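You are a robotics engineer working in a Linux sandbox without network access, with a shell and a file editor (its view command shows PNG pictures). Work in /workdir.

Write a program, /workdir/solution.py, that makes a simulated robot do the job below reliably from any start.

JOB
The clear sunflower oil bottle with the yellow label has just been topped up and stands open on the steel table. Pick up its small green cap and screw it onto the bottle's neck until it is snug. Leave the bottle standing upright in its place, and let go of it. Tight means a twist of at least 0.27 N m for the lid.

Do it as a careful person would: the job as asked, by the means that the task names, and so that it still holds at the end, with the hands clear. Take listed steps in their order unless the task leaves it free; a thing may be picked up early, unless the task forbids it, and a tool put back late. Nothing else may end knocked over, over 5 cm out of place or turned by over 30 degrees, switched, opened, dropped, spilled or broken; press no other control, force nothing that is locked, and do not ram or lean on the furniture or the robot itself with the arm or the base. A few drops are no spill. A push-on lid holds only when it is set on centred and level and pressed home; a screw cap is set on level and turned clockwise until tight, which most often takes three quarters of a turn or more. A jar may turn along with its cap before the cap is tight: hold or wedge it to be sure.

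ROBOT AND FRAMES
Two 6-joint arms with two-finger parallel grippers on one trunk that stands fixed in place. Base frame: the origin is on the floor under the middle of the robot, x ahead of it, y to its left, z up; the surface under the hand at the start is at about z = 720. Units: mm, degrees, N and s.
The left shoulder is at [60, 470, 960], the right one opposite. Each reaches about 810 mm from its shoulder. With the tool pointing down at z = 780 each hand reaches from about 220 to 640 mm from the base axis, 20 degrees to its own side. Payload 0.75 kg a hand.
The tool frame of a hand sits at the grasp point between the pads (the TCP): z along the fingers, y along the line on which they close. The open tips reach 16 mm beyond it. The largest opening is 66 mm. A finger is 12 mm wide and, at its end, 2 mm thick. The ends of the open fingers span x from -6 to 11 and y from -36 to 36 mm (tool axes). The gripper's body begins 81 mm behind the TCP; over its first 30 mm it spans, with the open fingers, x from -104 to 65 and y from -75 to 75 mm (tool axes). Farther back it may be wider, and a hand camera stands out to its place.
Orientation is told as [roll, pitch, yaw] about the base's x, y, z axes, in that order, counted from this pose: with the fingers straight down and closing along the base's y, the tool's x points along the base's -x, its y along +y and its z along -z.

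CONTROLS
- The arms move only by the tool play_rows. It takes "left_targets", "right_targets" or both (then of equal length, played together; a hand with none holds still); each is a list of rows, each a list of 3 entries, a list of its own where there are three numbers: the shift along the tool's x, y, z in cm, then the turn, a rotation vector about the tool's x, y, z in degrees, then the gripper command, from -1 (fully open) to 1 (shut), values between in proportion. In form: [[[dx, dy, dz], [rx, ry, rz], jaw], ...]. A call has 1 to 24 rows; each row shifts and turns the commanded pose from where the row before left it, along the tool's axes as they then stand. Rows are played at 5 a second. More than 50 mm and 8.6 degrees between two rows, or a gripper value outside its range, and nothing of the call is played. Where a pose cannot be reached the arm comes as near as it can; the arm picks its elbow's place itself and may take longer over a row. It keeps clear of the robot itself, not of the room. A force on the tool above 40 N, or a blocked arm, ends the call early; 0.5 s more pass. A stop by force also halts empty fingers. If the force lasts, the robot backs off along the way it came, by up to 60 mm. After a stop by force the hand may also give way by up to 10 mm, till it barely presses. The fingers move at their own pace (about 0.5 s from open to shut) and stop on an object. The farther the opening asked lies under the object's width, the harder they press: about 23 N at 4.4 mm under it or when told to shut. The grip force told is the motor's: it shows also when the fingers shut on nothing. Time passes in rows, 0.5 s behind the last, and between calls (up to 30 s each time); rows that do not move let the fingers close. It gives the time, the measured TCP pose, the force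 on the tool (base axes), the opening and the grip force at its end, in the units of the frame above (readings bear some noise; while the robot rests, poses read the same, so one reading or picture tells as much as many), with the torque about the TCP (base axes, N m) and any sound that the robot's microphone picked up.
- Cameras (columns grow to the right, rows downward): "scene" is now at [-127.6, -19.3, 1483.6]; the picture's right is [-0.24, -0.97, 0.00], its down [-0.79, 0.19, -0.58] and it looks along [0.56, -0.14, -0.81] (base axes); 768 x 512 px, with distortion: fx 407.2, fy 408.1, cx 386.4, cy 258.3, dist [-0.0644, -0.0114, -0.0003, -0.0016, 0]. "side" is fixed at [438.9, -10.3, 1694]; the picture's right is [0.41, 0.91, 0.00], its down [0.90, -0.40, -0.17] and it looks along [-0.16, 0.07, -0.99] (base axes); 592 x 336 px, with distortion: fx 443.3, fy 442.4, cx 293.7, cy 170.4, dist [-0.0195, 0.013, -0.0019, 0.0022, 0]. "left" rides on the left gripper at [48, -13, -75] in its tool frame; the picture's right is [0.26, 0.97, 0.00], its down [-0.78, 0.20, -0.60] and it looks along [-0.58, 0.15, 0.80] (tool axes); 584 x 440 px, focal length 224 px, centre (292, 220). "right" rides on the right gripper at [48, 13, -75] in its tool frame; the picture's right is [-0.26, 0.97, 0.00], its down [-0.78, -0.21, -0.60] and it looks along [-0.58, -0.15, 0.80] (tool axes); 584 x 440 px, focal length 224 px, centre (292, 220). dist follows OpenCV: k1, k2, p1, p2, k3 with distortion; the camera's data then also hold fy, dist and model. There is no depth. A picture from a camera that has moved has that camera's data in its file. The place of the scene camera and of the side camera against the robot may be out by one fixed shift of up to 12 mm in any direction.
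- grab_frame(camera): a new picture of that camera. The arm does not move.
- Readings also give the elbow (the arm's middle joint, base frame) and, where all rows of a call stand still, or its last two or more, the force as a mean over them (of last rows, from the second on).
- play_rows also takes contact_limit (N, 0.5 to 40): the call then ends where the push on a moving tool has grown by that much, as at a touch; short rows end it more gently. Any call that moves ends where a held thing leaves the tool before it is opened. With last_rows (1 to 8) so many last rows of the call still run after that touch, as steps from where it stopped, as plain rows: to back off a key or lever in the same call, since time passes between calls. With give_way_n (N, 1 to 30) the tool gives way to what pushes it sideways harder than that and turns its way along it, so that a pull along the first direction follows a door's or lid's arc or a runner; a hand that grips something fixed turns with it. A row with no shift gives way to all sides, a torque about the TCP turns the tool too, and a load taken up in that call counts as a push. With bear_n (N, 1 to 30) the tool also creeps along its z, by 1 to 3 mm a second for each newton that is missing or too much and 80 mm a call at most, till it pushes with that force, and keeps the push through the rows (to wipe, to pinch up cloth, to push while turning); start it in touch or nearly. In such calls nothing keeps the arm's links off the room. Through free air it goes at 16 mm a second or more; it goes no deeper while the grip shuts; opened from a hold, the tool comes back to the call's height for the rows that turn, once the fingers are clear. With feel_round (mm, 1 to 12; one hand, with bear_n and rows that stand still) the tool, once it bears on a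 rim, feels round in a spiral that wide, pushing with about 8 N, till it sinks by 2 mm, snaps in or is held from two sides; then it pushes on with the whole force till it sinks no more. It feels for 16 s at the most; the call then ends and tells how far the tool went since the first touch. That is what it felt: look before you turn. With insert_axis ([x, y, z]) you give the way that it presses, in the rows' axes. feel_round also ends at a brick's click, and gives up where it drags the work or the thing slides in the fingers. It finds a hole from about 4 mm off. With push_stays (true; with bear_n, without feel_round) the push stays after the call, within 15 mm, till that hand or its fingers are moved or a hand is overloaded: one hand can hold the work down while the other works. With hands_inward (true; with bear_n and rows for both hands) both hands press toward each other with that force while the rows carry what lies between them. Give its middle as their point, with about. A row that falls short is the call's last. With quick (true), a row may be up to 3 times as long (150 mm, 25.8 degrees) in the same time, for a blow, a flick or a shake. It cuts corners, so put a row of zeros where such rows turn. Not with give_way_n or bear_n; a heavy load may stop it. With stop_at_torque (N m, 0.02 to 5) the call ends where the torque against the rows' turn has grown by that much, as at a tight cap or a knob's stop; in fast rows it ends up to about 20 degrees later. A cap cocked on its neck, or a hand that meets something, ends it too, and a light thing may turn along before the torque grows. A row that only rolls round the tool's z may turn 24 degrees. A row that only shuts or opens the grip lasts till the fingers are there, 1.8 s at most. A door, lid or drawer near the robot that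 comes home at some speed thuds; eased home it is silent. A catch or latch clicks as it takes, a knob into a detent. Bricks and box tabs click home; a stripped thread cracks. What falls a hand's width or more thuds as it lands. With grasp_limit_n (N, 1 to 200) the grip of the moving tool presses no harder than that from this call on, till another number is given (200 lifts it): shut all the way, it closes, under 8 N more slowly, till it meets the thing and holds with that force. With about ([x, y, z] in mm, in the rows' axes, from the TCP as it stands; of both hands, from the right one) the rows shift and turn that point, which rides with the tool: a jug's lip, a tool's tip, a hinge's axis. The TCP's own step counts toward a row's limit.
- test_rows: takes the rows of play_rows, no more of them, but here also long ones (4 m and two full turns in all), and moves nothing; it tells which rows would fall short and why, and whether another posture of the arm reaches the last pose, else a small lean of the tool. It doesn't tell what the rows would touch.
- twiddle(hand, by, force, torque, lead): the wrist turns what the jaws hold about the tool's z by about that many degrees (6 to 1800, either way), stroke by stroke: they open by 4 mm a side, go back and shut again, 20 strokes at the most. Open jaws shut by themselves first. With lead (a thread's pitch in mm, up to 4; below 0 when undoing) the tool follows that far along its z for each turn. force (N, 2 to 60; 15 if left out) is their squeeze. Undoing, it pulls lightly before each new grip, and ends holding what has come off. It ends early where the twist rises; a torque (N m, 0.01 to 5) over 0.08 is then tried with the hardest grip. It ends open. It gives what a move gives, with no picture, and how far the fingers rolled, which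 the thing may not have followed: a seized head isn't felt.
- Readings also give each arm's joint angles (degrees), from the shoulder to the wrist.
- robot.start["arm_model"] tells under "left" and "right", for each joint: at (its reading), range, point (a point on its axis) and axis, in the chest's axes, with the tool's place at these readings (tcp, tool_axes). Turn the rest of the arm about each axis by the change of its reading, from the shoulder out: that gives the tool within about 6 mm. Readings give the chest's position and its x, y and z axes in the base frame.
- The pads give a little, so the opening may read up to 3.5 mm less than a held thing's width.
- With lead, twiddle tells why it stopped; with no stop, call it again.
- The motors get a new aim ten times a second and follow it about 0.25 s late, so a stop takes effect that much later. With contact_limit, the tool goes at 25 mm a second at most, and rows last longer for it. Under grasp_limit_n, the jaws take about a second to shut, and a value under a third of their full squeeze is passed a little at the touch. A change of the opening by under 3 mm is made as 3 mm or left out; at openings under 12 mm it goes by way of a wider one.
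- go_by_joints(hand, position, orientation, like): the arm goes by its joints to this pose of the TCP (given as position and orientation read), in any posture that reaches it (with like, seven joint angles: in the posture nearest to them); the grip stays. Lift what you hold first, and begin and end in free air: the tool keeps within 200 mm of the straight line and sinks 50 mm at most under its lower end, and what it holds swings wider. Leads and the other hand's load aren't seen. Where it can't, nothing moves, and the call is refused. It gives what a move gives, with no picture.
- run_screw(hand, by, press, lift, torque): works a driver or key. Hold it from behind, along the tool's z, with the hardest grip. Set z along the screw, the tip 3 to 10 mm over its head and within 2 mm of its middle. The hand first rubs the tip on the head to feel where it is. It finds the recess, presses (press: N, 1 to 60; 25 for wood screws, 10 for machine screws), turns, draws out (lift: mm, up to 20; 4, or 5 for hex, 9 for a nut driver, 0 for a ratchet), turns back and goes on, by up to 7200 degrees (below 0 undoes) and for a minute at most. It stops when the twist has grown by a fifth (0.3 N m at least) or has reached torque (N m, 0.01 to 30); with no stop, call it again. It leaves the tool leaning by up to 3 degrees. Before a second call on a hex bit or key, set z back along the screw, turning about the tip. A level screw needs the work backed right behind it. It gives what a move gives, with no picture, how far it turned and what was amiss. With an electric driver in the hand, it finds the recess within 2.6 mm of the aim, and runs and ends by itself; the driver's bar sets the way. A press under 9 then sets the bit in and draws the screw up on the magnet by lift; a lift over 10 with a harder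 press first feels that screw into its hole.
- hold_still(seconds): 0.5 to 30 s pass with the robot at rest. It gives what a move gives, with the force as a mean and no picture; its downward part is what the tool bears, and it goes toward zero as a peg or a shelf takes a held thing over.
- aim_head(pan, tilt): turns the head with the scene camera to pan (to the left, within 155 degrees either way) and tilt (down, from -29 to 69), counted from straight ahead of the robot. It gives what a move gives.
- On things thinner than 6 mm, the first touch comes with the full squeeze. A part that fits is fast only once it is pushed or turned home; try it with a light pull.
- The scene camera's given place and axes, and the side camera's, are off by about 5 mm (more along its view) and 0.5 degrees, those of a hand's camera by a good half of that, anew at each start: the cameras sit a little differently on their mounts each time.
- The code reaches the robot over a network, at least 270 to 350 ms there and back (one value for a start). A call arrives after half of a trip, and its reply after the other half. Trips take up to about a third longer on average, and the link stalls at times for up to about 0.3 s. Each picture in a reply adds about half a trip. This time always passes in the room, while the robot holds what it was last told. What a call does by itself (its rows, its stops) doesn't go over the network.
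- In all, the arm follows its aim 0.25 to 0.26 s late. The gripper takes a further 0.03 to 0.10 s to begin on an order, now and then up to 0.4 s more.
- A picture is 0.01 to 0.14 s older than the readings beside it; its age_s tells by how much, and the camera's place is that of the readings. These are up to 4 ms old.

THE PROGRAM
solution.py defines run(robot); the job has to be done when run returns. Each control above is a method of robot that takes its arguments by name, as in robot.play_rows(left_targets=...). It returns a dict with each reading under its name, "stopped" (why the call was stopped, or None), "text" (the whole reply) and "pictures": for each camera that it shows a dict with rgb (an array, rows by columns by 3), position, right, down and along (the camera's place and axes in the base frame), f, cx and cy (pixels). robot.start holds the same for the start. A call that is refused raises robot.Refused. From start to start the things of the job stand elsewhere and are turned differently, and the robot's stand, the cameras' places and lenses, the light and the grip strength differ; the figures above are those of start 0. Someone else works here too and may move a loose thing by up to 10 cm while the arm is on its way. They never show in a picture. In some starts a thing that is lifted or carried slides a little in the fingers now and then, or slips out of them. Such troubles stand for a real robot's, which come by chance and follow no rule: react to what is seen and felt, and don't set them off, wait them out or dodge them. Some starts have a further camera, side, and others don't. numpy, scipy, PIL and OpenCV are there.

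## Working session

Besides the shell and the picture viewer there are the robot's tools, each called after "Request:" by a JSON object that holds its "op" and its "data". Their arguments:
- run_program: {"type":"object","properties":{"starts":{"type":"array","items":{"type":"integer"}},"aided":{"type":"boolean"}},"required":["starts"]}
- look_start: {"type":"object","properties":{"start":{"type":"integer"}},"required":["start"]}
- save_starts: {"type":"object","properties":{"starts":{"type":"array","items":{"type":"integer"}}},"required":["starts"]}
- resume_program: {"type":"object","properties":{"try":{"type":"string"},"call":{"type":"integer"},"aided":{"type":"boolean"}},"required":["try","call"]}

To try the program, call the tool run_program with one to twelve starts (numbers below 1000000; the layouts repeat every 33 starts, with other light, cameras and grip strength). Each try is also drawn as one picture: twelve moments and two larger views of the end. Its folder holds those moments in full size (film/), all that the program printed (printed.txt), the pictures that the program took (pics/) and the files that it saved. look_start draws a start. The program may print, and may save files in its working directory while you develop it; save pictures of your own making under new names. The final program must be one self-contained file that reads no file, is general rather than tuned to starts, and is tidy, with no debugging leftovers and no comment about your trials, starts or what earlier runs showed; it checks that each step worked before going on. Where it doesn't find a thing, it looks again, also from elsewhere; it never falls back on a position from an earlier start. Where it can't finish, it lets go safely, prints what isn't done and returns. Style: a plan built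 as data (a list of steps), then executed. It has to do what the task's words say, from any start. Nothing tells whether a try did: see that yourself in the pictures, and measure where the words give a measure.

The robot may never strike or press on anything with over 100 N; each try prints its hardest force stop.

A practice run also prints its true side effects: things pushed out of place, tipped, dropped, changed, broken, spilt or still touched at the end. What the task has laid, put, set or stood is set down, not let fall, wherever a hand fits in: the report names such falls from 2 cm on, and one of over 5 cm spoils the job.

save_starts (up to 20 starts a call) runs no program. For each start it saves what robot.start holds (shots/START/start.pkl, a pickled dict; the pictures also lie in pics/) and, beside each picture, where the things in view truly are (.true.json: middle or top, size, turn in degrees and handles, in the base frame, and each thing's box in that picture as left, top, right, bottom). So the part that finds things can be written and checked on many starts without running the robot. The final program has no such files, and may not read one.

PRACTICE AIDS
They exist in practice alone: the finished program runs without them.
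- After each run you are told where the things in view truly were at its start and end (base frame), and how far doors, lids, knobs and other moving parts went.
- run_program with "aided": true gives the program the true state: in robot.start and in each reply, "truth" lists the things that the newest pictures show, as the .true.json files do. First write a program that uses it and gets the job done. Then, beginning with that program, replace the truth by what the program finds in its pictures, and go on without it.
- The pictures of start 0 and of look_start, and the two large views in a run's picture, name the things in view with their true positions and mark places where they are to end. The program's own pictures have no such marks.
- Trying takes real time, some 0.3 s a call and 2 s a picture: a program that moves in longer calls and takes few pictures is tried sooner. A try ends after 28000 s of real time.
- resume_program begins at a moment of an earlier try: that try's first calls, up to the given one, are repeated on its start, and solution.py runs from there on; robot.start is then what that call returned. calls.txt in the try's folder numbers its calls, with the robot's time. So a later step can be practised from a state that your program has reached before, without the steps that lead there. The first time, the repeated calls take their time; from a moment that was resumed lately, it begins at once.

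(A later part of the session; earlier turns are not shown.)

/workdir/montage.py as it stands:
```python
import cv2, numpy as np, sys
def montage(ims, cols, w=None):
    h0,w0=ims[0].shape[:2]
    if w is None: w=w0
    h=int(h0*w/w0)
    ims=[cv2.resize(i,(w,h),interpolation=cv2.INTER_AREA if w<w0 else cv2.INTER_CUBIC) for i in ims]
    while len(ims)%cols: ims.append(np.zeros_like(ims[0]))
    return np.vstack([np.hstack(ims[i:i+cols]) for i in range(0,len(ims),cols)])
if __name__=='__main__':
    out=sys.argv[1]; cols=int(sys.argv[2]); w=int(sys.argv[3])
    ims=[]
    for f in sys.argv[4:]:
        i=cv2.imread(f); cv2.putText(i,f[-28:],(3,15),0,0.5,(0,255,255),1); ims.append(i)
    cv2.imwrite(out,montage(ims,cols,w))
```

Request:
{"op": "run_program", "data": {"starts": [4], "aided": true}}

```text
start 4: the program ran to its end; ended at 65 s after 44 calls; force stops 0; side effects: none; picture: runs/004_start4/film.png
truly, at the start (base frame, mm): lid middle [410.0, 80.0, 729.0], turned -90.0 degrees; sunflower oil bottle middle [312.0, -49.0, 856.0], turned 172.0 degrees
truly, at the end (base frame, mm): lid middle [410.0, 80.0, 729.0], turned -90.0 degrees; sunflower oil bottle middle [312.0, -49.0, 856.0], turned 172.0 degrees; kitchen scale tare button middle [564.0, -55.0, 739.0], slid to -0.0 (shut 0.0, open 2.0); kitchen scale middle [650.0, 0.0, 729.0], turned -90.0 degrees
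truly, parts that move: kitchen scale tare button slides from 0 (shut) to 2 (open) mm: -0 at the start, -0 to -0 on the way, -0 at the end; right table drawer slides from 0 (shut) to 380 (open) mm: 0 at the start, 0 to 0 on the way, 0 at the end
0.4, 7.5, 0.0, 73.0, 0.0, 100.2, -69.0] None []
roll 48.0 [309.9, 168.2, 1099.2] [-0.4, 0.6, -80.5] F [-0.9, 2.0, -3.3] T [-0.17, -0.2, 0.03] 66.0 0.0 [50.4, 7.5, 0.0, 73.1, 0.0, 100.2, -30.1] None []
roll 49.3 [309.9, 168.2, 1099.3] [0.1, 0.7, -40.6] F [-0.6, 1.2, -2.4] T [-0.17, -0.18, 0.02] 66.0 0.1 [50.4, 7.5, 0.0, 73.0, 0.0, 100.2, 9.7] None []
roll 50.5 [309.9, 168.3, 1099.3] [0.6, 0.4, -0.7] F [2.3, -2.2, 2.3] T [0.11, 0.0, -0.01] 66.0 0.1 [50.4, 7.5, 0.0, 73.0, 0.0, 100.2, 49.6] None []
go [ 300 -270 1110] 52.8 [304.5, -267.3, 1108.5] [-0.4, 0.6, 0.0] F [12.0, 10.6, 6.8] T [0.16, -0.33, -0.06] 66.0 0.1 [39.6, -6.9, 0.0, 88.6, 0.1, 99.0, 39.6] None []
joints 56.9 [242.5, -102.0, 1058.2] [34.1, 88.2, -106.6] F [4.1, 14.4, -3.4] T [-0.22, 0.12, 0.27] 66.0 0.0 [83.3, -7.3, 0.0, 139.5, 56.2, -56.7, 141.0] None []
go [ 242.2 -105.8  960. ] 58.6 [242.7, -106.5, 973.1] [-125.7, 88.4, 93.2] F [-0.9, 3.1, 7.9] T [-0.2, 0.31, 0.01] 66.0 0.1 [83.5, 11.1, 0.0, 144.6, 47.0, -73.8, 163.7] None []
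Rerr [ 1.6  0.1 -0.2]
go [273.2 -80.5 960. ] 60.4 [271.0, -85.3, 957.2] [76.0, 89.6, -65.2] F [-3.7, -11.9, 7.2] T [0.22, -0.26, -0.18] 66.0 0.0 [78.0, 16.4, 0.0, 139.3, 41.8, -71.4, 163.6] None []
Rerr [-0.4 -0.2 -0.3]
go [277.1 -77.4 940. ] 62.0 [275.1, -80.2, 946.5] [57.9, 89.2, -82.8] F [-3.2, -9.7, 8.6] T [-0.26, 0.33, 0.04] 66.0 0.0 [77.1, 18.9, 0.0, 138.2, 40.1, -71.7, 164.8] None []
Rerr [-0.8 -0.1  0.2]
go [277.1 -77.4 925. ] 63.6 [275.3, -79.8, 946.6] [61.3, 89.3, -79.3] F [-3.5, -7.8, 8.3] T [-0.22, 0.35, 0.0] 66.0 0.1 [77.0, 19.0, 0.0, 138.1, 40.1, -71.8, 164.8] None []
Rerr [-0.7 -0.1  0.3]
dict_keys(['stopped', 'text', 'taken', 'truth', 'pictures']) [{'name': 'lid', 'centre': [410.0, 80.0, 729.0], 'size': [37.0, 37.0, 18.0], 'yaw': -90.0, 'tilt': 0, 'foot_top_z': [720.0, 738.0]}, {'name': 'sunflower oil bottle', 'centre': [312.0, -49.0, 856.0], 'size': [80.0, 80.0, 273.0], 'yaw': 172.0, 'tilt': 0, 'foot_top_z': [720.0, 993.0]}, {'name': 'kitchen scale tare button', 'centre': [564.0, -55.0, 739.0], 'handles': [[564.0, -55.0, 741.0]], 'moves': 'slides', 'axis': [0.0, 0.0, -1.0], 'now': -0.0, 'shut_open': [0.0, 2.0]}, {'name': 'kitchen scale', 'centre': [650.0, 0.0, 729.0], 'size': [170.0, 220.0, 18.0], 'yaw': -90.0, 'tilt': 0, 'foot_top_z': [720.0, 738.0]}]
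```

```bash
cd /workdir; cut -c1-175 runs/004_start4/printed.txt | head -32; ls runs/004_start4/pics; python3 montage.py viz/a.png 2 876 $(ls runs/004_start4/pics/0*_right.png | tail -4)
```

```text
start 0.0 [315.7, 161.7, 1099.4] [0.5, 0.4, 0.0] F [-0.1, -0.6, -0.2] T [-0.03, -0.04, 0.02] 66.0 0.1 [50.3, 9.4, 0.0, 70.5, 0.0, 100.8, 50.3] None ['scene', 'right', 'left', 
y+20 0.9 [317.7, 178.1, 1093.0] [1.3, 1.2, 0.0] F [11.2, -14.2, 8.0] T [0.28, 0.25, 0.03] 66.0 0.1 [48.6, 7.6, 0.0, 74.2, 0.0, 100.0, 48.5] None []
y+20 2.0 [317.1, 198.5, 1095.0] [1.2, 1.1, 0.0] F [10.7, -11.9, 8.7] T [0.29, 0.29, 0.0] 66.0 0.2 [46.6, 4.4, 0.0, 77.9, 0.0, 99.4, 46.5] None []
y+20 3.1 [317.4, 218.1, 1095.5] [1.2, 1.2, 0.0] F [11.3, -11.6, 8.5] T [0.29, 0.3, 0.02] 66.0 0.1 [44.4, 1.7, 0.0, 81.3, 0.0, 98.7, 44.3] None []
z1 4.1 [317.2, 218.8, 1094.8] [1.2, 1.2, 0.0] F [11.2, -11.3, 8.1] T [0.37, 0.28, 0.05] 66.0 0.1 [44.3, 1.5, 0.0, 81.6, 0.0, 98.6, 44.3] None []
z10 7.0 [317.1, 219.1, 1094.8] [1.1, 1.2, 0.0] F [9.4, -9.6, 5.5] T [0.28, 0.28, 0.07] 66.0 0.1 [44.3, 1.5, 0.0, 81.7, 0.0, 98.6, 44.3] None []
y-20 8.1 [313.9, 203.8, 1102.5] [0.2, 0.1, 0.0] F [-9.1, 10.0, -8.6] T [-0.28, -0.32, 0.0] 66.0 0.1 [46.3, 2.4, 0.0, 78.9, 0.0, 98.9, 46.3] None []
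y-20 9.1 [314.8, 184.3, 1102.8] [0.1, 0.1, 0.0] F [-9.9, 11.2, -10.5] T [-0.31, -0.29, 0.0] 66.0 0.0 [48.3, 5.4, 0.0, 75.1, 0.0, 99.7, 48.2] None []
y-20 10.2 [314.1, 164.6, 1101.0] [0.2, 0.1, 0.0] F [-8.2, 12.3, -10.5] T [-0.3, -0.27, -0.04] 66.0 0.1 [50.3, 8.4, 0.0, 71.5, 0.0, 100.4, 50.2] None []
z10 13.0 [314.3, 163.5, 1101.4] [0.1, 0.1, -0.1] F [-7.7, 10.6, -7.1] T [-0.27, -0.22, -0.02] 66.0 0.0 [50.3, 8.5, 0.0, 71.2, 0.0, 100.4, 50.2] None []
y+1 14.7 [314.3, 163.5, 1101.5] [0.2, 0.1, -0.1] F [-6.1, 7.3, -6.2] T [-0.28, -0.21, 0.01] 66.0 0.1 [50.3, 8.6, 0.0, 71.2, 0.0, 100.5, 50.2] None []
y+1 16.3 [314.0, 163.9, 1101.8] [0.3, 0.2, -0.1] F [-8.4, 9.9, -8.8] T [-0.33, -0.22, 0.05] 66.0 0.0 [50.3, 8.6, 0.0, 71.1, 0.0, 100.7, 50.2] None []
y+1 17.9 [314.0, 163.9, 1101.8] [0.3, 0.2, 0.0] F [0.6, -1.9, 3.5] T [0.01, 0.07, 0.01] 66.0 0.0 [50.3, 8.6, 0.0, 71.1, 0.0, 100.7, 50.2] None []
y+1 19.6 [314.6, 164.5, 1101.5] [0.3, 0.2, 0.0] F [3.4, -5.9, 6.0] T [0.09, 0.09, 0.03] 66.0 0.0 [50.2, 8.6, 0.0, 71.1, 0.0, 100.7, 50.1] None []
y+1 21.3 [315.2, 165.5, 1101.2] [0.4, 0.3, 0.0] F [3.3, -6.2, 7.8] T [0.21, 0.19, 0.05] 66.0 0.1 [50.1, 8.6, 0.0, 71.2, 0.0, 100.7, 50.0] None []
y+1 22.9 [315.6, 166.6, 1099.8] [0.6, 0.4, 0.0] F [4.6, -7.4, 6.9] T [0.2, 0.19, 0.03] 66.0 0.0 [49.9, 8.6, 0.0, 71.4, 0.0, 100.7, 49.9] None []
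x+1 24.6 [315.6, 166.8, 1099.5] [0.6, 0.5, 0.0] F [4.9, -6.4, 6.4] T [0.17, 0.11, -0.01] 66.0 0.0 [49.9, 8.6, 0.0, 71.5, 0.0, 100.7, 49.8] None []
x+1 26.3 [314.9, 167.2, 1097.7] [0.8, 0.7, 0.0] F [7.5, -8.5, 6.5] T [0.33, 0.28, 0.01] 66.0 0.0 [49.9, 8.6, 0.0, 71.9, 0.0, 100.6, 49.8] None []
x+1 28.0 [314.6, 167.1, 1097.6] [0.9, 0.7, 0.0] F [7.0, -5.9, 5.0] T [0.22, 0.19, -0.06] 66.0 0.1 [50.0, 8.6, 0.0, 72.0, 0.0, 100.6, 49.9] None []
x+1 29.7 [313.6, 166.4, 1097.1] [0.9, 0.7, 0.0] F [7.1, -8.4, 5.5] T [0.12, 0.09, -0.03] 66.0 0.0 [50.1, 8.5, 0.0, 72.0, 0.0, 100.6, 50.0] None []
x+1 31.4 [313.4, 166.5, 1097.0] [0.9, 0.7, 0.0] F [8.2, -8.5, 6.0] T [0.15, 0.13, -0.03] 66.0 0.1 [50.1, 8.5, 0.0, 72.1, 0.0, 100.6, 50.0] None []
x+1 33.0 [312.6, 166.6, 1096.5] [1.0, 0.8, 0.0] F [9.0, -10.1, 6.7] T [0.21, 0.16, -0.02] 66.0 0.1 [50.2, 8.5, 0.0, 72.2, 0.0, 100.6, 50.1] None []
dn20 34.6 [311.4, 166.9, 1071.8] [1.4, 1.1, 0.0] F [12.3, -13.3, 7.4] T [0.35, 0.28, -0.04] 66.0 0.0 [50.3, 8.0, 0.0, 77.6, 0.0, 96.2, 50.2] None []
dn20 36.3 [311.6, 166.5, 1052.1] [1.4, 1.1, 0.0] F [11.0, -12.6, 6.4] T [0.33, 0.3, -0.03] 66.0 0.1 [50.3, 7.9, 0.0, 81.5, 0.0, 92.3, 50.3] None []
dn20 38.0 [310.7, 167.5, 1031.8] [1.4, 1.1, 0.0] F [11.5, -12.4, 5.4] T [0.32, 0.28, -0.03] 66.0 0.0 [50.3, 7.8, 0.0, 85.6, 0.0, 88.4, 50.3] None []
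up20 39.7 [309.4, 169.3, 1048.7] [1.6, 1.3, 0.0] F [0.3, -0.6, -7.1] T [-0.32, -0.27, -0.03] 66.0 0.1 [50.4, 7.5, 0.0, 82.8, 0.0, 91.9, 50.3] None []
up20 41.3 [309.9, 168.2, 1071.7] [1.3, 1.0, -0.1] F [-1.2, 3.5, -8.5] T [-0.32, -0.29, -0.01] 66.0 0.1 [50.4, 7.5, 0.0, 78.4, 0.0, 95.8, 50.3] None []
up20 43.0 [309.5, 168.6, 1095.7] [0.8, 0.6, -0.1] F [-4.3, 6.4, -9.3] T [-0.34, -0.25, -0.01] 66.0 0.1 [50.4, 7.5, 0.0, 73.8, 0.0, 99.8, 50.3] None []
roll 44.2 [309.8, 168.2, 1098.8] [0.1, 0.7, -39.4] F [-7.0, 8.4, -8.8] T [-0.32, -0.16, 0.0] 66.0 0.0 [50.4, 7.5, 0.0, 73.1, 0.0, 100.1, 11.0] None []
roll 45.5 [309.9, 168.2, 1099.1] [-0.4, 0.6, -79.3] F [-7.7, 7.9, -9.4] T [-0.3, -0.16, -0.02] 66.0 0.1 [50.4, 7.5, 0.0, 73.1, 0.0, 100.2, -29.0] None []
roll 46.8 [309.9, 168.2, 1099.3] [-0.7, 0.2, -119.3] F [2.6, -2.4, 3.0] T [0.07, 0.11, -0.02] 66.0 0.1 [50.4, 7.5, 0.0, 73.0, 0.0, 100.2, -69.0] None []
roll 48.0 [309.9, 168.2, 1099.2] [-0.4, 0.6, -80.5] F [-0.9, 2.0, -3.3] T [-0.17, -0.2, 0.03] 66.0 0.0 [50.4, 7.5, 0.0, 73.1, 0.0, 100.2, -30.1] None []
000_left.json
000_left.png
000_right.json
000_right.png
000_scene.json
000_scene.png
000_side.json
000_side.png
046_right.json
046_right.png
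048_right.json
048_right.png
051_right.json
051_right.png
053_right.json
053_right.png
054_scene.json
054_scene.png
```

View /workdir/viz/a.png

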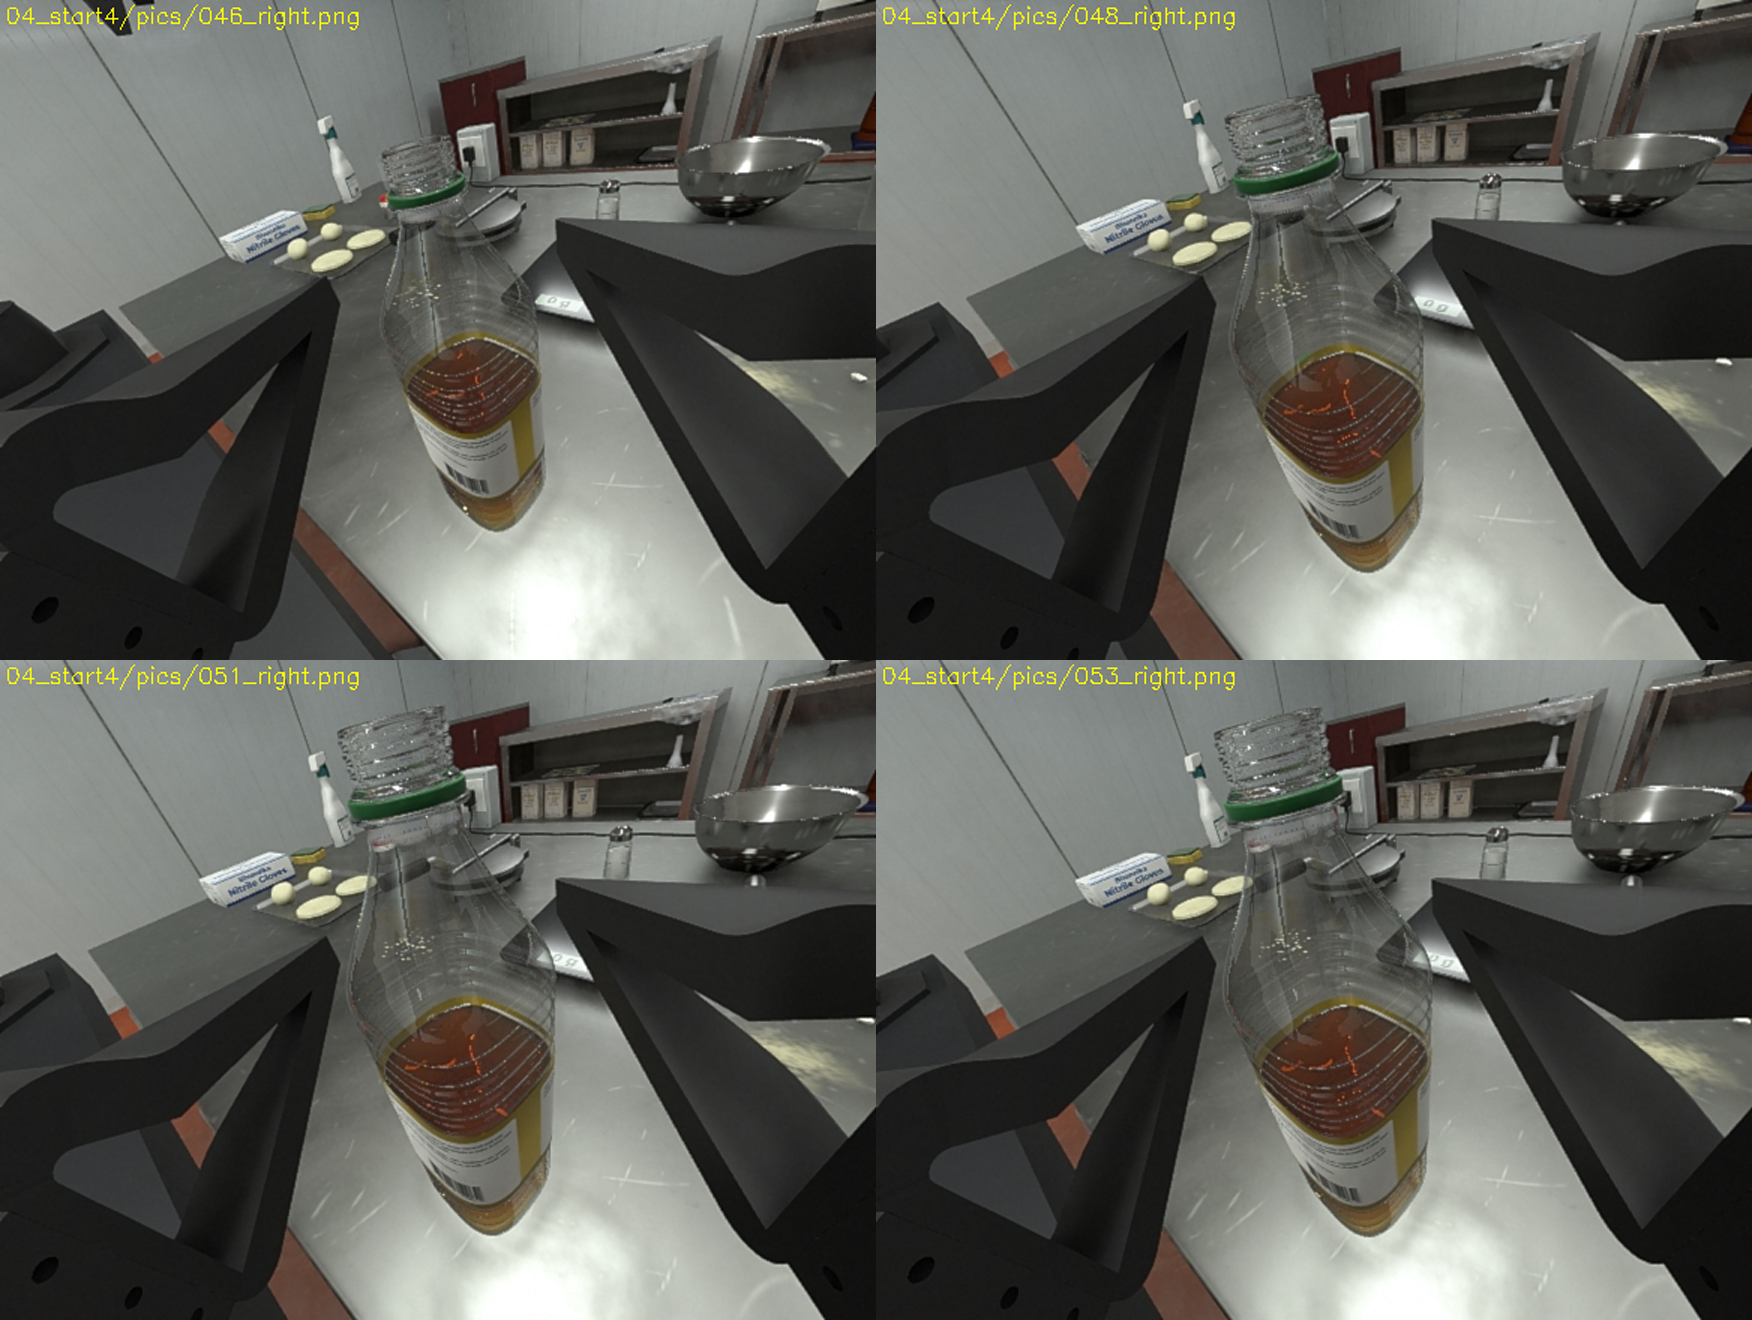

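```bash
cd /workdir; cat > camerr.py <<'E'
import pickle, json, numpy as np, cv2
np.set_printoptions(precision=1,suppress=True,linewidth=170)
def proj(p,X):
    d=(np.asarray(X,float)-p['position'])@np.array([p['right'],p['down'],p['along']]).T
    x,y=d[...,0]/d[...,2],d[...,1]/d[...,2]
    if 'dist' in p:
        k1,k2,p1,p2,k3=p['dist']; r=x*x+y*y; g=1+k1*r+k2*r*r+k3*r**3
        x,y=x*g+2*p1*x*y+p2*(r+2*x*x), y*g+p1*(r+2*y*y)+2*p2*x*y
    return np.stack([p['f']*x+p['cx'],p.get('fy',p['f'])*y+p['cy']],-1)
if __name__=='__main__':
  for s in range(0,14):
    d=pickle.load(open(f'shots/{s}/start.pkl','rb'))
    out=[s]
    for c in ('scene','left','right'):
        p=d['pictures'][c]
        im=p['rgb'].astype(int)
        g=((im[...,1]-np.maximum(im[...,0],im[...,2]))>22).astype(np.uint8)
        n,l,st,ce=cv2.connectedComponentsWithStats(g)
        for t in json.load(open(f'shots/{s}/pics/000_{c}.true.json'))['things']:
            if t['name']=='lid':
                b=t['box']; u=proj(p,t['centre']); bc=np.array([b[0]+b[2],b[1]+b[3]])/2
                k=[i for i in range(1,n) if st[i,4]>60]
                m=min(k,key=lambda i:np.linalg.norm(ce[i]-u)) if k else 0
                out.append((c,bc-u,ce[m]-u))
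    print(*out)
E
python3 camerr.py | sed 's/array//g'
```

```text
0 ('scene', ([-2.7,  3.6]), ([-4.2,  2.5])) ('left', ([0.7, 3. ]), ([0.4, 3.3])) ('right', ([-1.7,  2.5]), ([-1. ,  2.5]))
1 ('scene', ([ 3.2, -2. ]), ([ 2. , -2.9])) ('left', ([-9.1, -6.9]), ([-10.6,  -6.4])) ('right', ([-8.1,  8.5]), ([-86.1,  48.5]))Traceback (most recent call last):
  File "/workdir/camerr.py", line 21, in <module>
    b=t['box']; u=proj(p,t['centre']); bc=np.array([b[0]+b[2],b[1]+b[3]])/2
      ~^^^^^^^
KeyError: 'box'
```

```bash
cd /workdir; sed -i "s/if t\['name'\]=='lid':/if t['name']=='lid' and 'box' in t:/" camerr.py; python3 camerr.py | sed 's/array//g'; cat shots/2/pics/000_scene.true.json
```

```text
0 ('scene', ([-2.7,  3.6]), ([-4.2,  2.5])) ('left', ([0.7, 3. ]), ([0.4, 3.3])) ('right', ([-1.7,  2.5]), ([-1. ,  2.5]))
1 ('scene', ([ 3.2, -2. ]), ([ 2. , -2.9])) ('left', ([-9.1, -6.9]), ([-10.6,  -6.4])) ('right', ([-8.1,  8.5]), ([-86.1,  48.5]))
2 ('scene', ([-1.1,  2. ]), ([-2. , -0.2])) ('left', ([  7.4, -13. ]), ([  6.3, -12.1]))
3 ('scene', ([2.4, 2. ]), ([1.5, 0.5])) ('left', ([-2.9, -4.9]), ([-4.1, -4.2]))
4 ('scene', ([ 1.2, -3. ]), ([ 0.5, -4.4])) ('left', ([ 4.4, -5.2]), ([ 3.8, -5.1])) ('right', ([ 4.6, -0.4]), ([6. , 0.5]))
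5 ('scene', ([-0., -1.]), ([-0.3, -2.5])) ('left', ([ 4.5, 14. ]), ([ 4. , 14.5])) ('right', ([-23.3,  -3.5]), ([-22.5,  -3.5]))
6 ('scene', ([-0.5,  2.3]), ([-0.9,  0.7])) ('left', ([ 0.7, -9.7]), ([ 0.7, -9.4])) ('right', ([26.2, -3.9]), ([28.3, -3.8]))
7 ('scene', ([-1.9, -0.6]), ([-2.7, -2.7])) ('left', ([ 5.7, -4.2]), ([ 5.4, -4. ])) ('right', ([11.2,  3.9]), ([-107.3,   60.4]))
8 ('scene', ([-0.9,  0.7]), ([-1.2, -0.3])) ('left', ([-13.1, -12.8]), ([-13.9, -12.3])) ('right', ([-5.1,  2. ]), ([-3.8,  2.3]))
9 ('scene', ([ 1.6, -1.4]), ([ 0.4, -3.2])) ('left', ([-11.3,   5.6]), ([-11.9,   6.4])) ('right', ([-3.1,  0.8]), ([-1.5,  2.3]))
10 ('scene', ([ 4.4, -1.5]), ([ 3.2, -3.5])) ('left', ([7. , 9.9]), ([ 6.4, 10.7])) ('right', ([-3.6,  0.4]), ([-3. ,  1.2]))
11 ('scene', ([-4.1,  0.2]), ([-5.3, -1.2])) ('left', ([-6.6,  1.7]), ([-7.3,  1.9])) ('right', ([ 6.7, -8.4]), ([ 7.8, -8. ]))
12 ('scene', ([-2.6, -2. ]), ([-3.9, -3.7])) ('left', ([5.2, 4.1]), ([4.5, 4.8])) ('right', ([ 14.2, -12. ]), ([ 15.1, -11.2]))
13 ('scene', ([-4.2, -3.8]), ([-4.5, -5.6])) ('left', ([-0.4, -6.6]), ([-1.1, -6. ])) ('right', ([ 3.3, -2.7]), ([ 4.7, -3. ]))
{"time_s": 0.0, "things": [{"name": "lid", "centre": [460.0, 130.0, 729.0], "size": [37.0, 37.0, 18.0], "yaw": -90.0, "tilt": 0, "foot_top_z": [720.0, 738.0], "box": [288, 205, 304, 221]}, {"name": "sunflower oil bottle", "centre": [363.0, 49.0, 856.0], "size": [80.0, 80.0, 273.0], "yaw": -157.0, "tilt": 0, "foot_top_z": [720.0, 993.0], "box": [298, 152, 351, 258]}]}
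```

```bash
cd /workdir; python3 - <<'E'
import cv2, numpy as np
a=cv2.imread('runs/004_start4/pics/051_right.png')[15:215,180:390]
b=cv2.imread('runs/004_start4/film/11_65s.png') if False else None
import glob
f=sorted(glob.glob('runs/004_start4/film/*'))[-1]
b=cv2.imread(f); print(b.shape)
a=cv2.resize(a,None,fx=4,fy=4,interpolation=cv2.INTER_CUBIC)
b=cv2.resize(b,(int(b.shape[1]*800/b.shape[0]),800))
cv2.imwrite('viz/a.png',np.hstack([a,b]))
E
cat runs/004_start4/pics/051_right.json; sed -n 33,50p runs/004_start4/printed.txt | cut -c1-100 | tail -3
```

```text
(400, 640, 3)
{"position": [225.3, -135.7, 995.2], "right": [0.6136, -0.7508, -0.2443], "down": [-0.5895, -0.2298, -0.7744], "along": [0.5253, 0.6192, -0.5836], "f": 224.4, "cx": 292.0, "cy": 220.0, "age_s": 0.031}go [277.1 -77.4 925. ] 63.6 [275.3, -79.8, 946.6] [61.3, 89.3, -79.3] F [-3.5, -7.8, 8.3] T [-0.22, 
Rerr [-0.7 -0.1  0.3]
dict_keys(['stopped', 'text', 'taken', 'truth', 'pictures']) [{'name': 'lid', 'centre': [410.0, 80.0
```

View /workdir/viz/a.png

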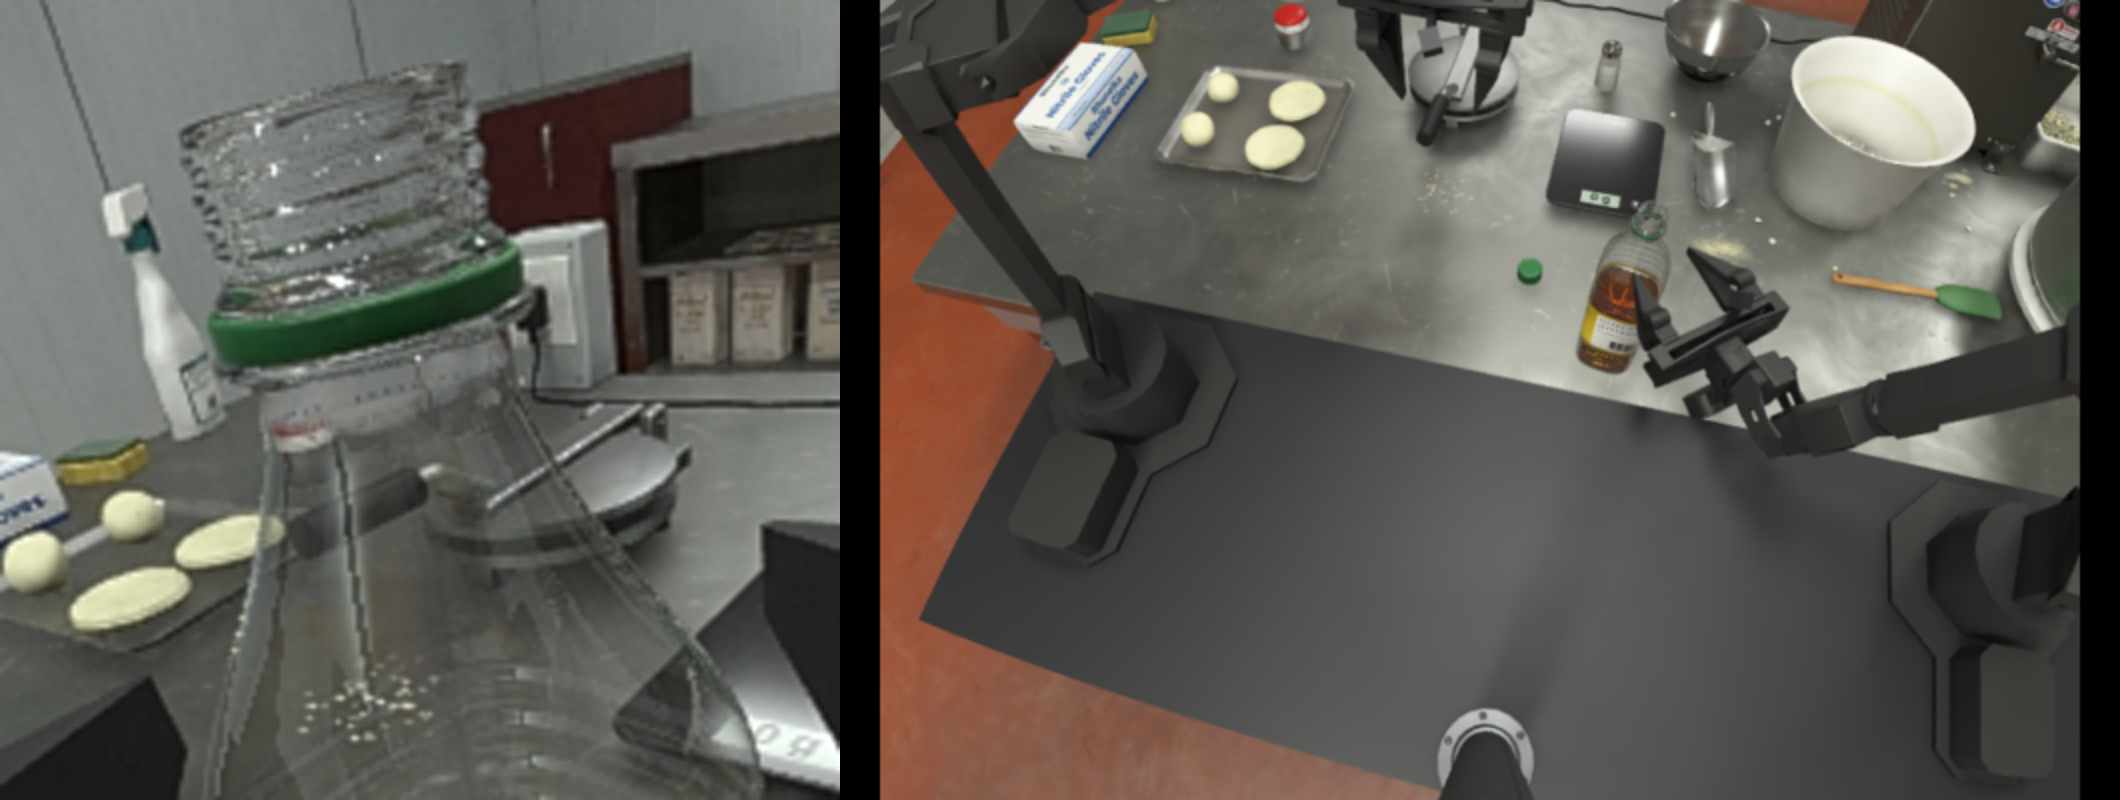

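```bash
cd /workdir; cat > ortho.py <<'E'
import pickle, json, numpy as np, cv2
from camerr import proj
from montage import montage
def ortho(p,z=720,step=2,x=(150,800),y=(-400,400)):
    xs=np.arange(x[1],x[0],-step); ys=np.arange(y[1],y[0],-step)
    X,Y=np.meshgrid(xs,ys,indexing='ij')
    uv=proj(p,np.stack([X,Y,np.full(X.shape,z)],-1)).astype(np.float32)
    return cv2.remap(p['rgb'],uv[...,0],uv[...,1],cv2.INTER_LINEAR)
if __name__=='__main__':
    ims=[]
    for s in [0,1,3,4,7,9,13,14,17,21,26,30]:
        d=pickle.load(open(f'shots/{s}/start.pkl','rb'))
        o=ortho(d['pictures']['scene'])[...,::-1].copy()
        for x in range(200,800,100): cv2.putText(o,str(x),(0,(800-x)//2+4),0,0.35,(0,255,255),1); cv2.line(o,(25,(800-x)//2),(35,(800-x)//2),(0,255,255))
        cv2.putText(o,str(s),(370,15),0,0.6,(0,255,255),2)
        ims.append(o)
    cv2.imwrite('viz/a.png',montage(ims,4))
E
python3 ortho.py
```

```text
(no output)
```

View /workdir/viz/a.png

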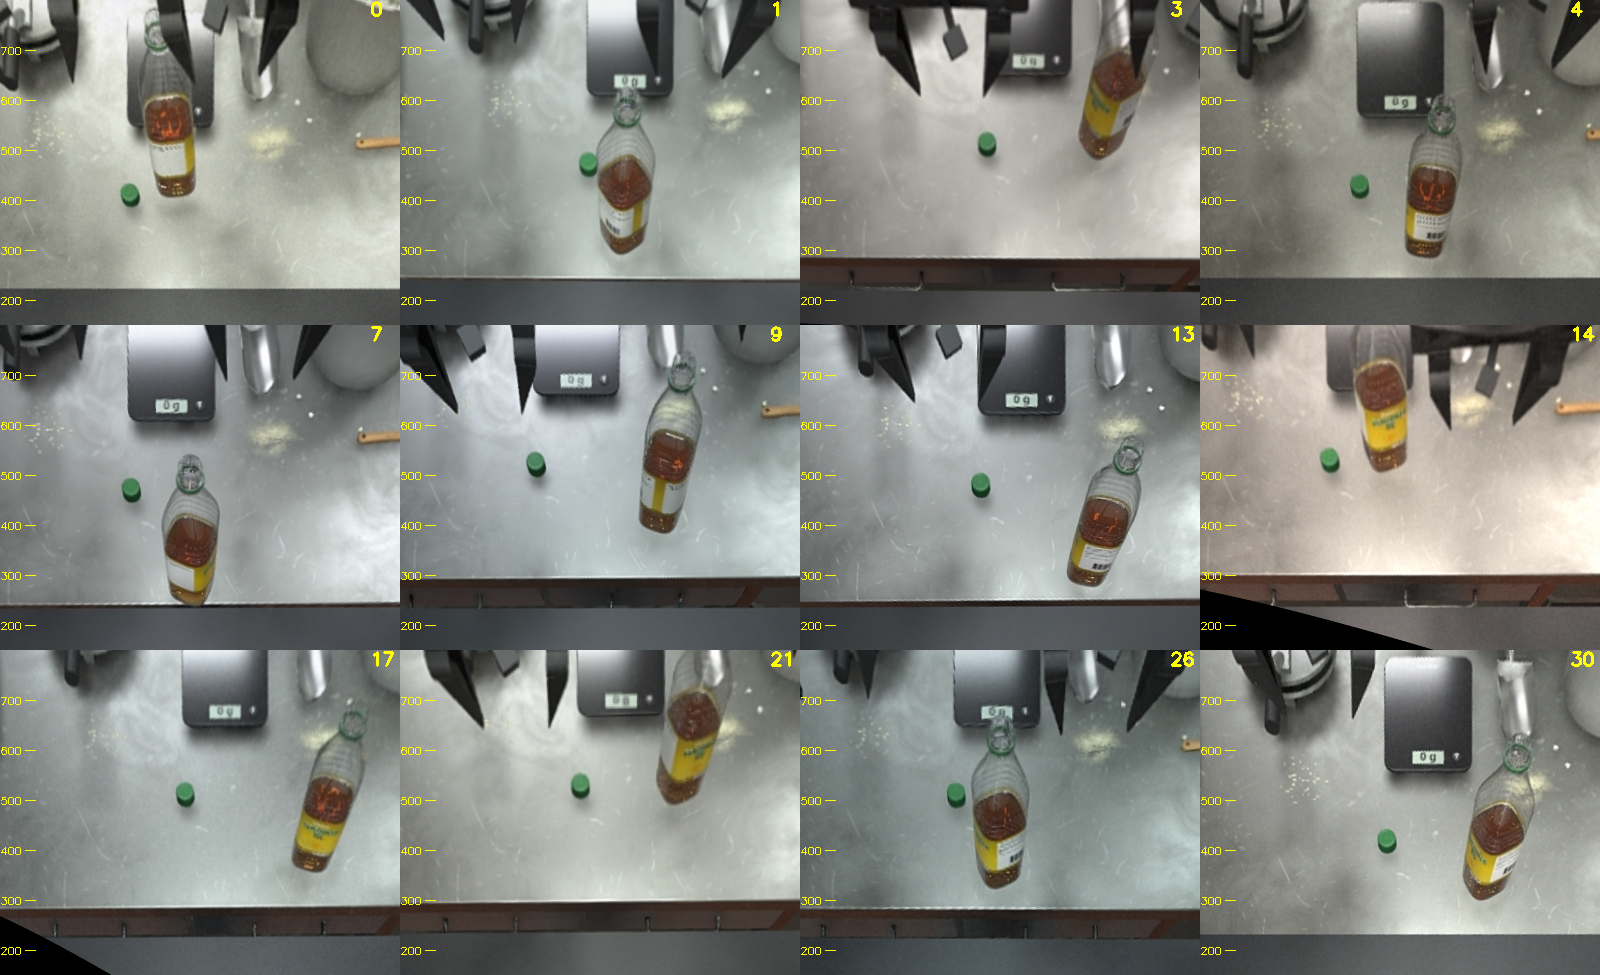

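```bash
cd /workdir; mkdir -p parts; cat > parts/motion0.py <<'E'
import warnings, pickle
import numpy as np
from scipy.spatial.transform import Rotation as Rot
warnings.simplefilter('ignore')
np.set_printoptions(precision=1,suppress=True,linewidth=170)
DOWN=np.diag([-1.,1.,-1.])
UP=np.array([0,0,1.])
def rv2R(v): return Rot.from_rotvec(v,degrees=True).as_matrix()
def R2rv(R): return Rot.from_matrix(R).as_rotvec(degrees=True)
def R_of(rpy): return Rot.from_euler('xyz',rpy,degrees=True).as_matrix()@DOWN
def rpy_of(R): return Rot.from_matrix(R@DOWN).as_euler('xyz',degrees=True)
def side_R(az,pitch=0):
    a,p=np.radians([az,pitch])
    z=np.array([np.cos(a)*np.cos(p),np.sin(a)*np.cos(p),-np.sin(p)]); y=np.array([np.sin(a),-np.cos(a),0])
    return np.c_[np.cross(y,z),y,z]
def down_R(az,tilt=0):
    """Fingers down, leaning toward azimuth az by tilt; the camera is on the side away from az."""
    return rv2R([0,0,az])@rv2R([0,-tilt,0])@DOWN
class Hand:
    def __init__(s,rig,name):
        s.rig=rig; s.name=name; s.jaw=-1; s.sync()
    def get(s,k): return s.rig.last[s.name+'_'+k]
    @property
    def p(s): return np.array(s.get('position'))
    @property
    def R(s): return R_of(s.get('orientation'))
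    def sync(s): s.cp,s.cR=s.p,s.R
    def show(s,tag=''):
        r=s.rig.last
        print(s.name[0],tag,r['time_s'],s.p,'dp',s.p-s.cp,'dR',R2rv(s.R@s.cR.T),'F',np.array(s.get('force')),'T',s.get('wrist_torque'),'gap',s.get('finger_gap'),s.get('grasp_force'),r['stopped'] or '')
    def play(s,rows,**k):
        r=s.rig.robot.play_rows(**{s.name+'_targets':rows},**k); s.rig.last=r
        for d,t,j in rows:
            s.cp=s.cp+s.cR@np.array(d)*10; s.cR=s.cR@rv2R(t); s.jaw=j
        if r['stopped']: print('STOP',r['stopped']); s.sync()
        return r
    def rows(s,p,R,step=25,turn=8):
        rv=R2rv(s.cR.T@R); d=np.array(p,float)-s.cp
        n=int(max(1,np.ceil(np.linalg.norm(d)/step),np.ceil(np.linalg.norm(rv)/turn)))
        return [[((s.cR@rv2R(rv*i/n)).T@d/n/10).tolist(),(rv/n).tolist(),s.jaw] for i in range(n)]
    def go(s,p,R=None,step=25,turn=8,still=0,**k):
        rows=s.rows(p,s.cR if R is None else R,step,turn)+[[[0,0,0],[0,0,0],s.jaw]]*still
        for i in range(0,len(rows),24):
            r=s.play(rows[i:i+24],**k)
            if r['stopped']: break
        return r
    def settle(s,p,R,tol=1.0,n=4,v=False):
        for i in range(n):
            e=p-s.p; w=R2rv(R@s.R.T)
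            if v: print('   settle',e,w)
            if np.linalg.norm(e)<tol and np.linalg.norm(w)<0.6*tol: break
            s.go(s.cp+e,rv2R(w)@s.cR)
    def joints(s,p,R,like):
        s.rig.last=s.rig.robot.go_by_joints(hand=s.name,position=list(map(float,p)),orientation=rpy_of(R).tolist(),like=like)
        s.cp,s.cR=np.array(p,float),R
    def grip(s,jaw,n=3,**k):
        s.jaw=jaw
        return s.play([[[0,0,0],[0,0,0],jaw]]*n,**k)
class Rig:
    def __init__(s,robot):
        s.robot=robot; s.last=robot.start; s.L=Hand(s,'left'); s.Rt=Hand(s,'right'); s.n=0
    def shot(s,cam,tag=''):
        g=s.robot.grab_frame(camera=cam); p=g['pictures'][cam]
        s.n+=1
        pickle.dump(dict(pic=p,cam=cam,tag=tag,truth=g.get('truth'),read={k:v for k,v in s.last.items() if k not in('pictures','text','arm_model')}),open('s%02d_%s_%s.pkl'%(s.n,cam,tag),'wb'))
        s.truth=g.get('truth')
        return p
E
cat > parts/exp1.py <<'E'
def run(robot):
    g=Rig(robot); L,Rt=g.L,g.Rt
    T={t['name']:t for t in robot.start['truth']}
    b=np.array(T['sunflower oil bottle']['centre']); c=np.array(T['lid']['centre'])
    L.go([330,330,1110],down_R(-25),step=40); Rt.go([330,-330,1110],DOWN,step=40)
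    g.last=robot.aim_head(pan=0,tilt=52)
    g.shot('scene','survey')
    az=np.degrees(np.arctan2(c[1]-470,c[0]-60)); d=np.hypot(c[0]-60,c[1]-470)
    tilt=20 if d>570 else 0
    near=np.linalg.norm(b[:2]-c[:2])<150
    if near: tilt=35
    R=down_R(az,tilt)
    L.go(c-R[:,2]*150+[0,0,30],R); L.show('hover'); g.shot('left','cap150')
    for h in (90,45):
        L.go(c-R[:,2]*h,R); L.settle(c-R[:,2]*h,R,v=True); L.show('cap'); g.shot('left','cap%d'%h)
    L.go(c-R[:,2]*150+[0,0,30],R); L.go([330,330,1110],down_R(-25),step=40)
    rad=np.degrees(np.arctan2(b[1]+470,b[0]-60)); az=rad-20
    R=side_R(az); n=np.array([b[0],b[1],962.])
    Rt.joints(n-R[:,2]*90+[0,0,130],R,[70,20,0,120,35,-60,160]); Rt.show('joints')
    for d,z in ((90,40),(90,0),(45,0)):
        p=n-R[:,2]*d+[0,0,z]
        Rt.go(p,R); Rt.settle(p,R,v=True); Rt.show('neck'); g.shot('right','neck%d_%d'%(d,z))
E
cat parts/motion0.py parts/exp1.py > solution.py
```

```text
(no output)
```

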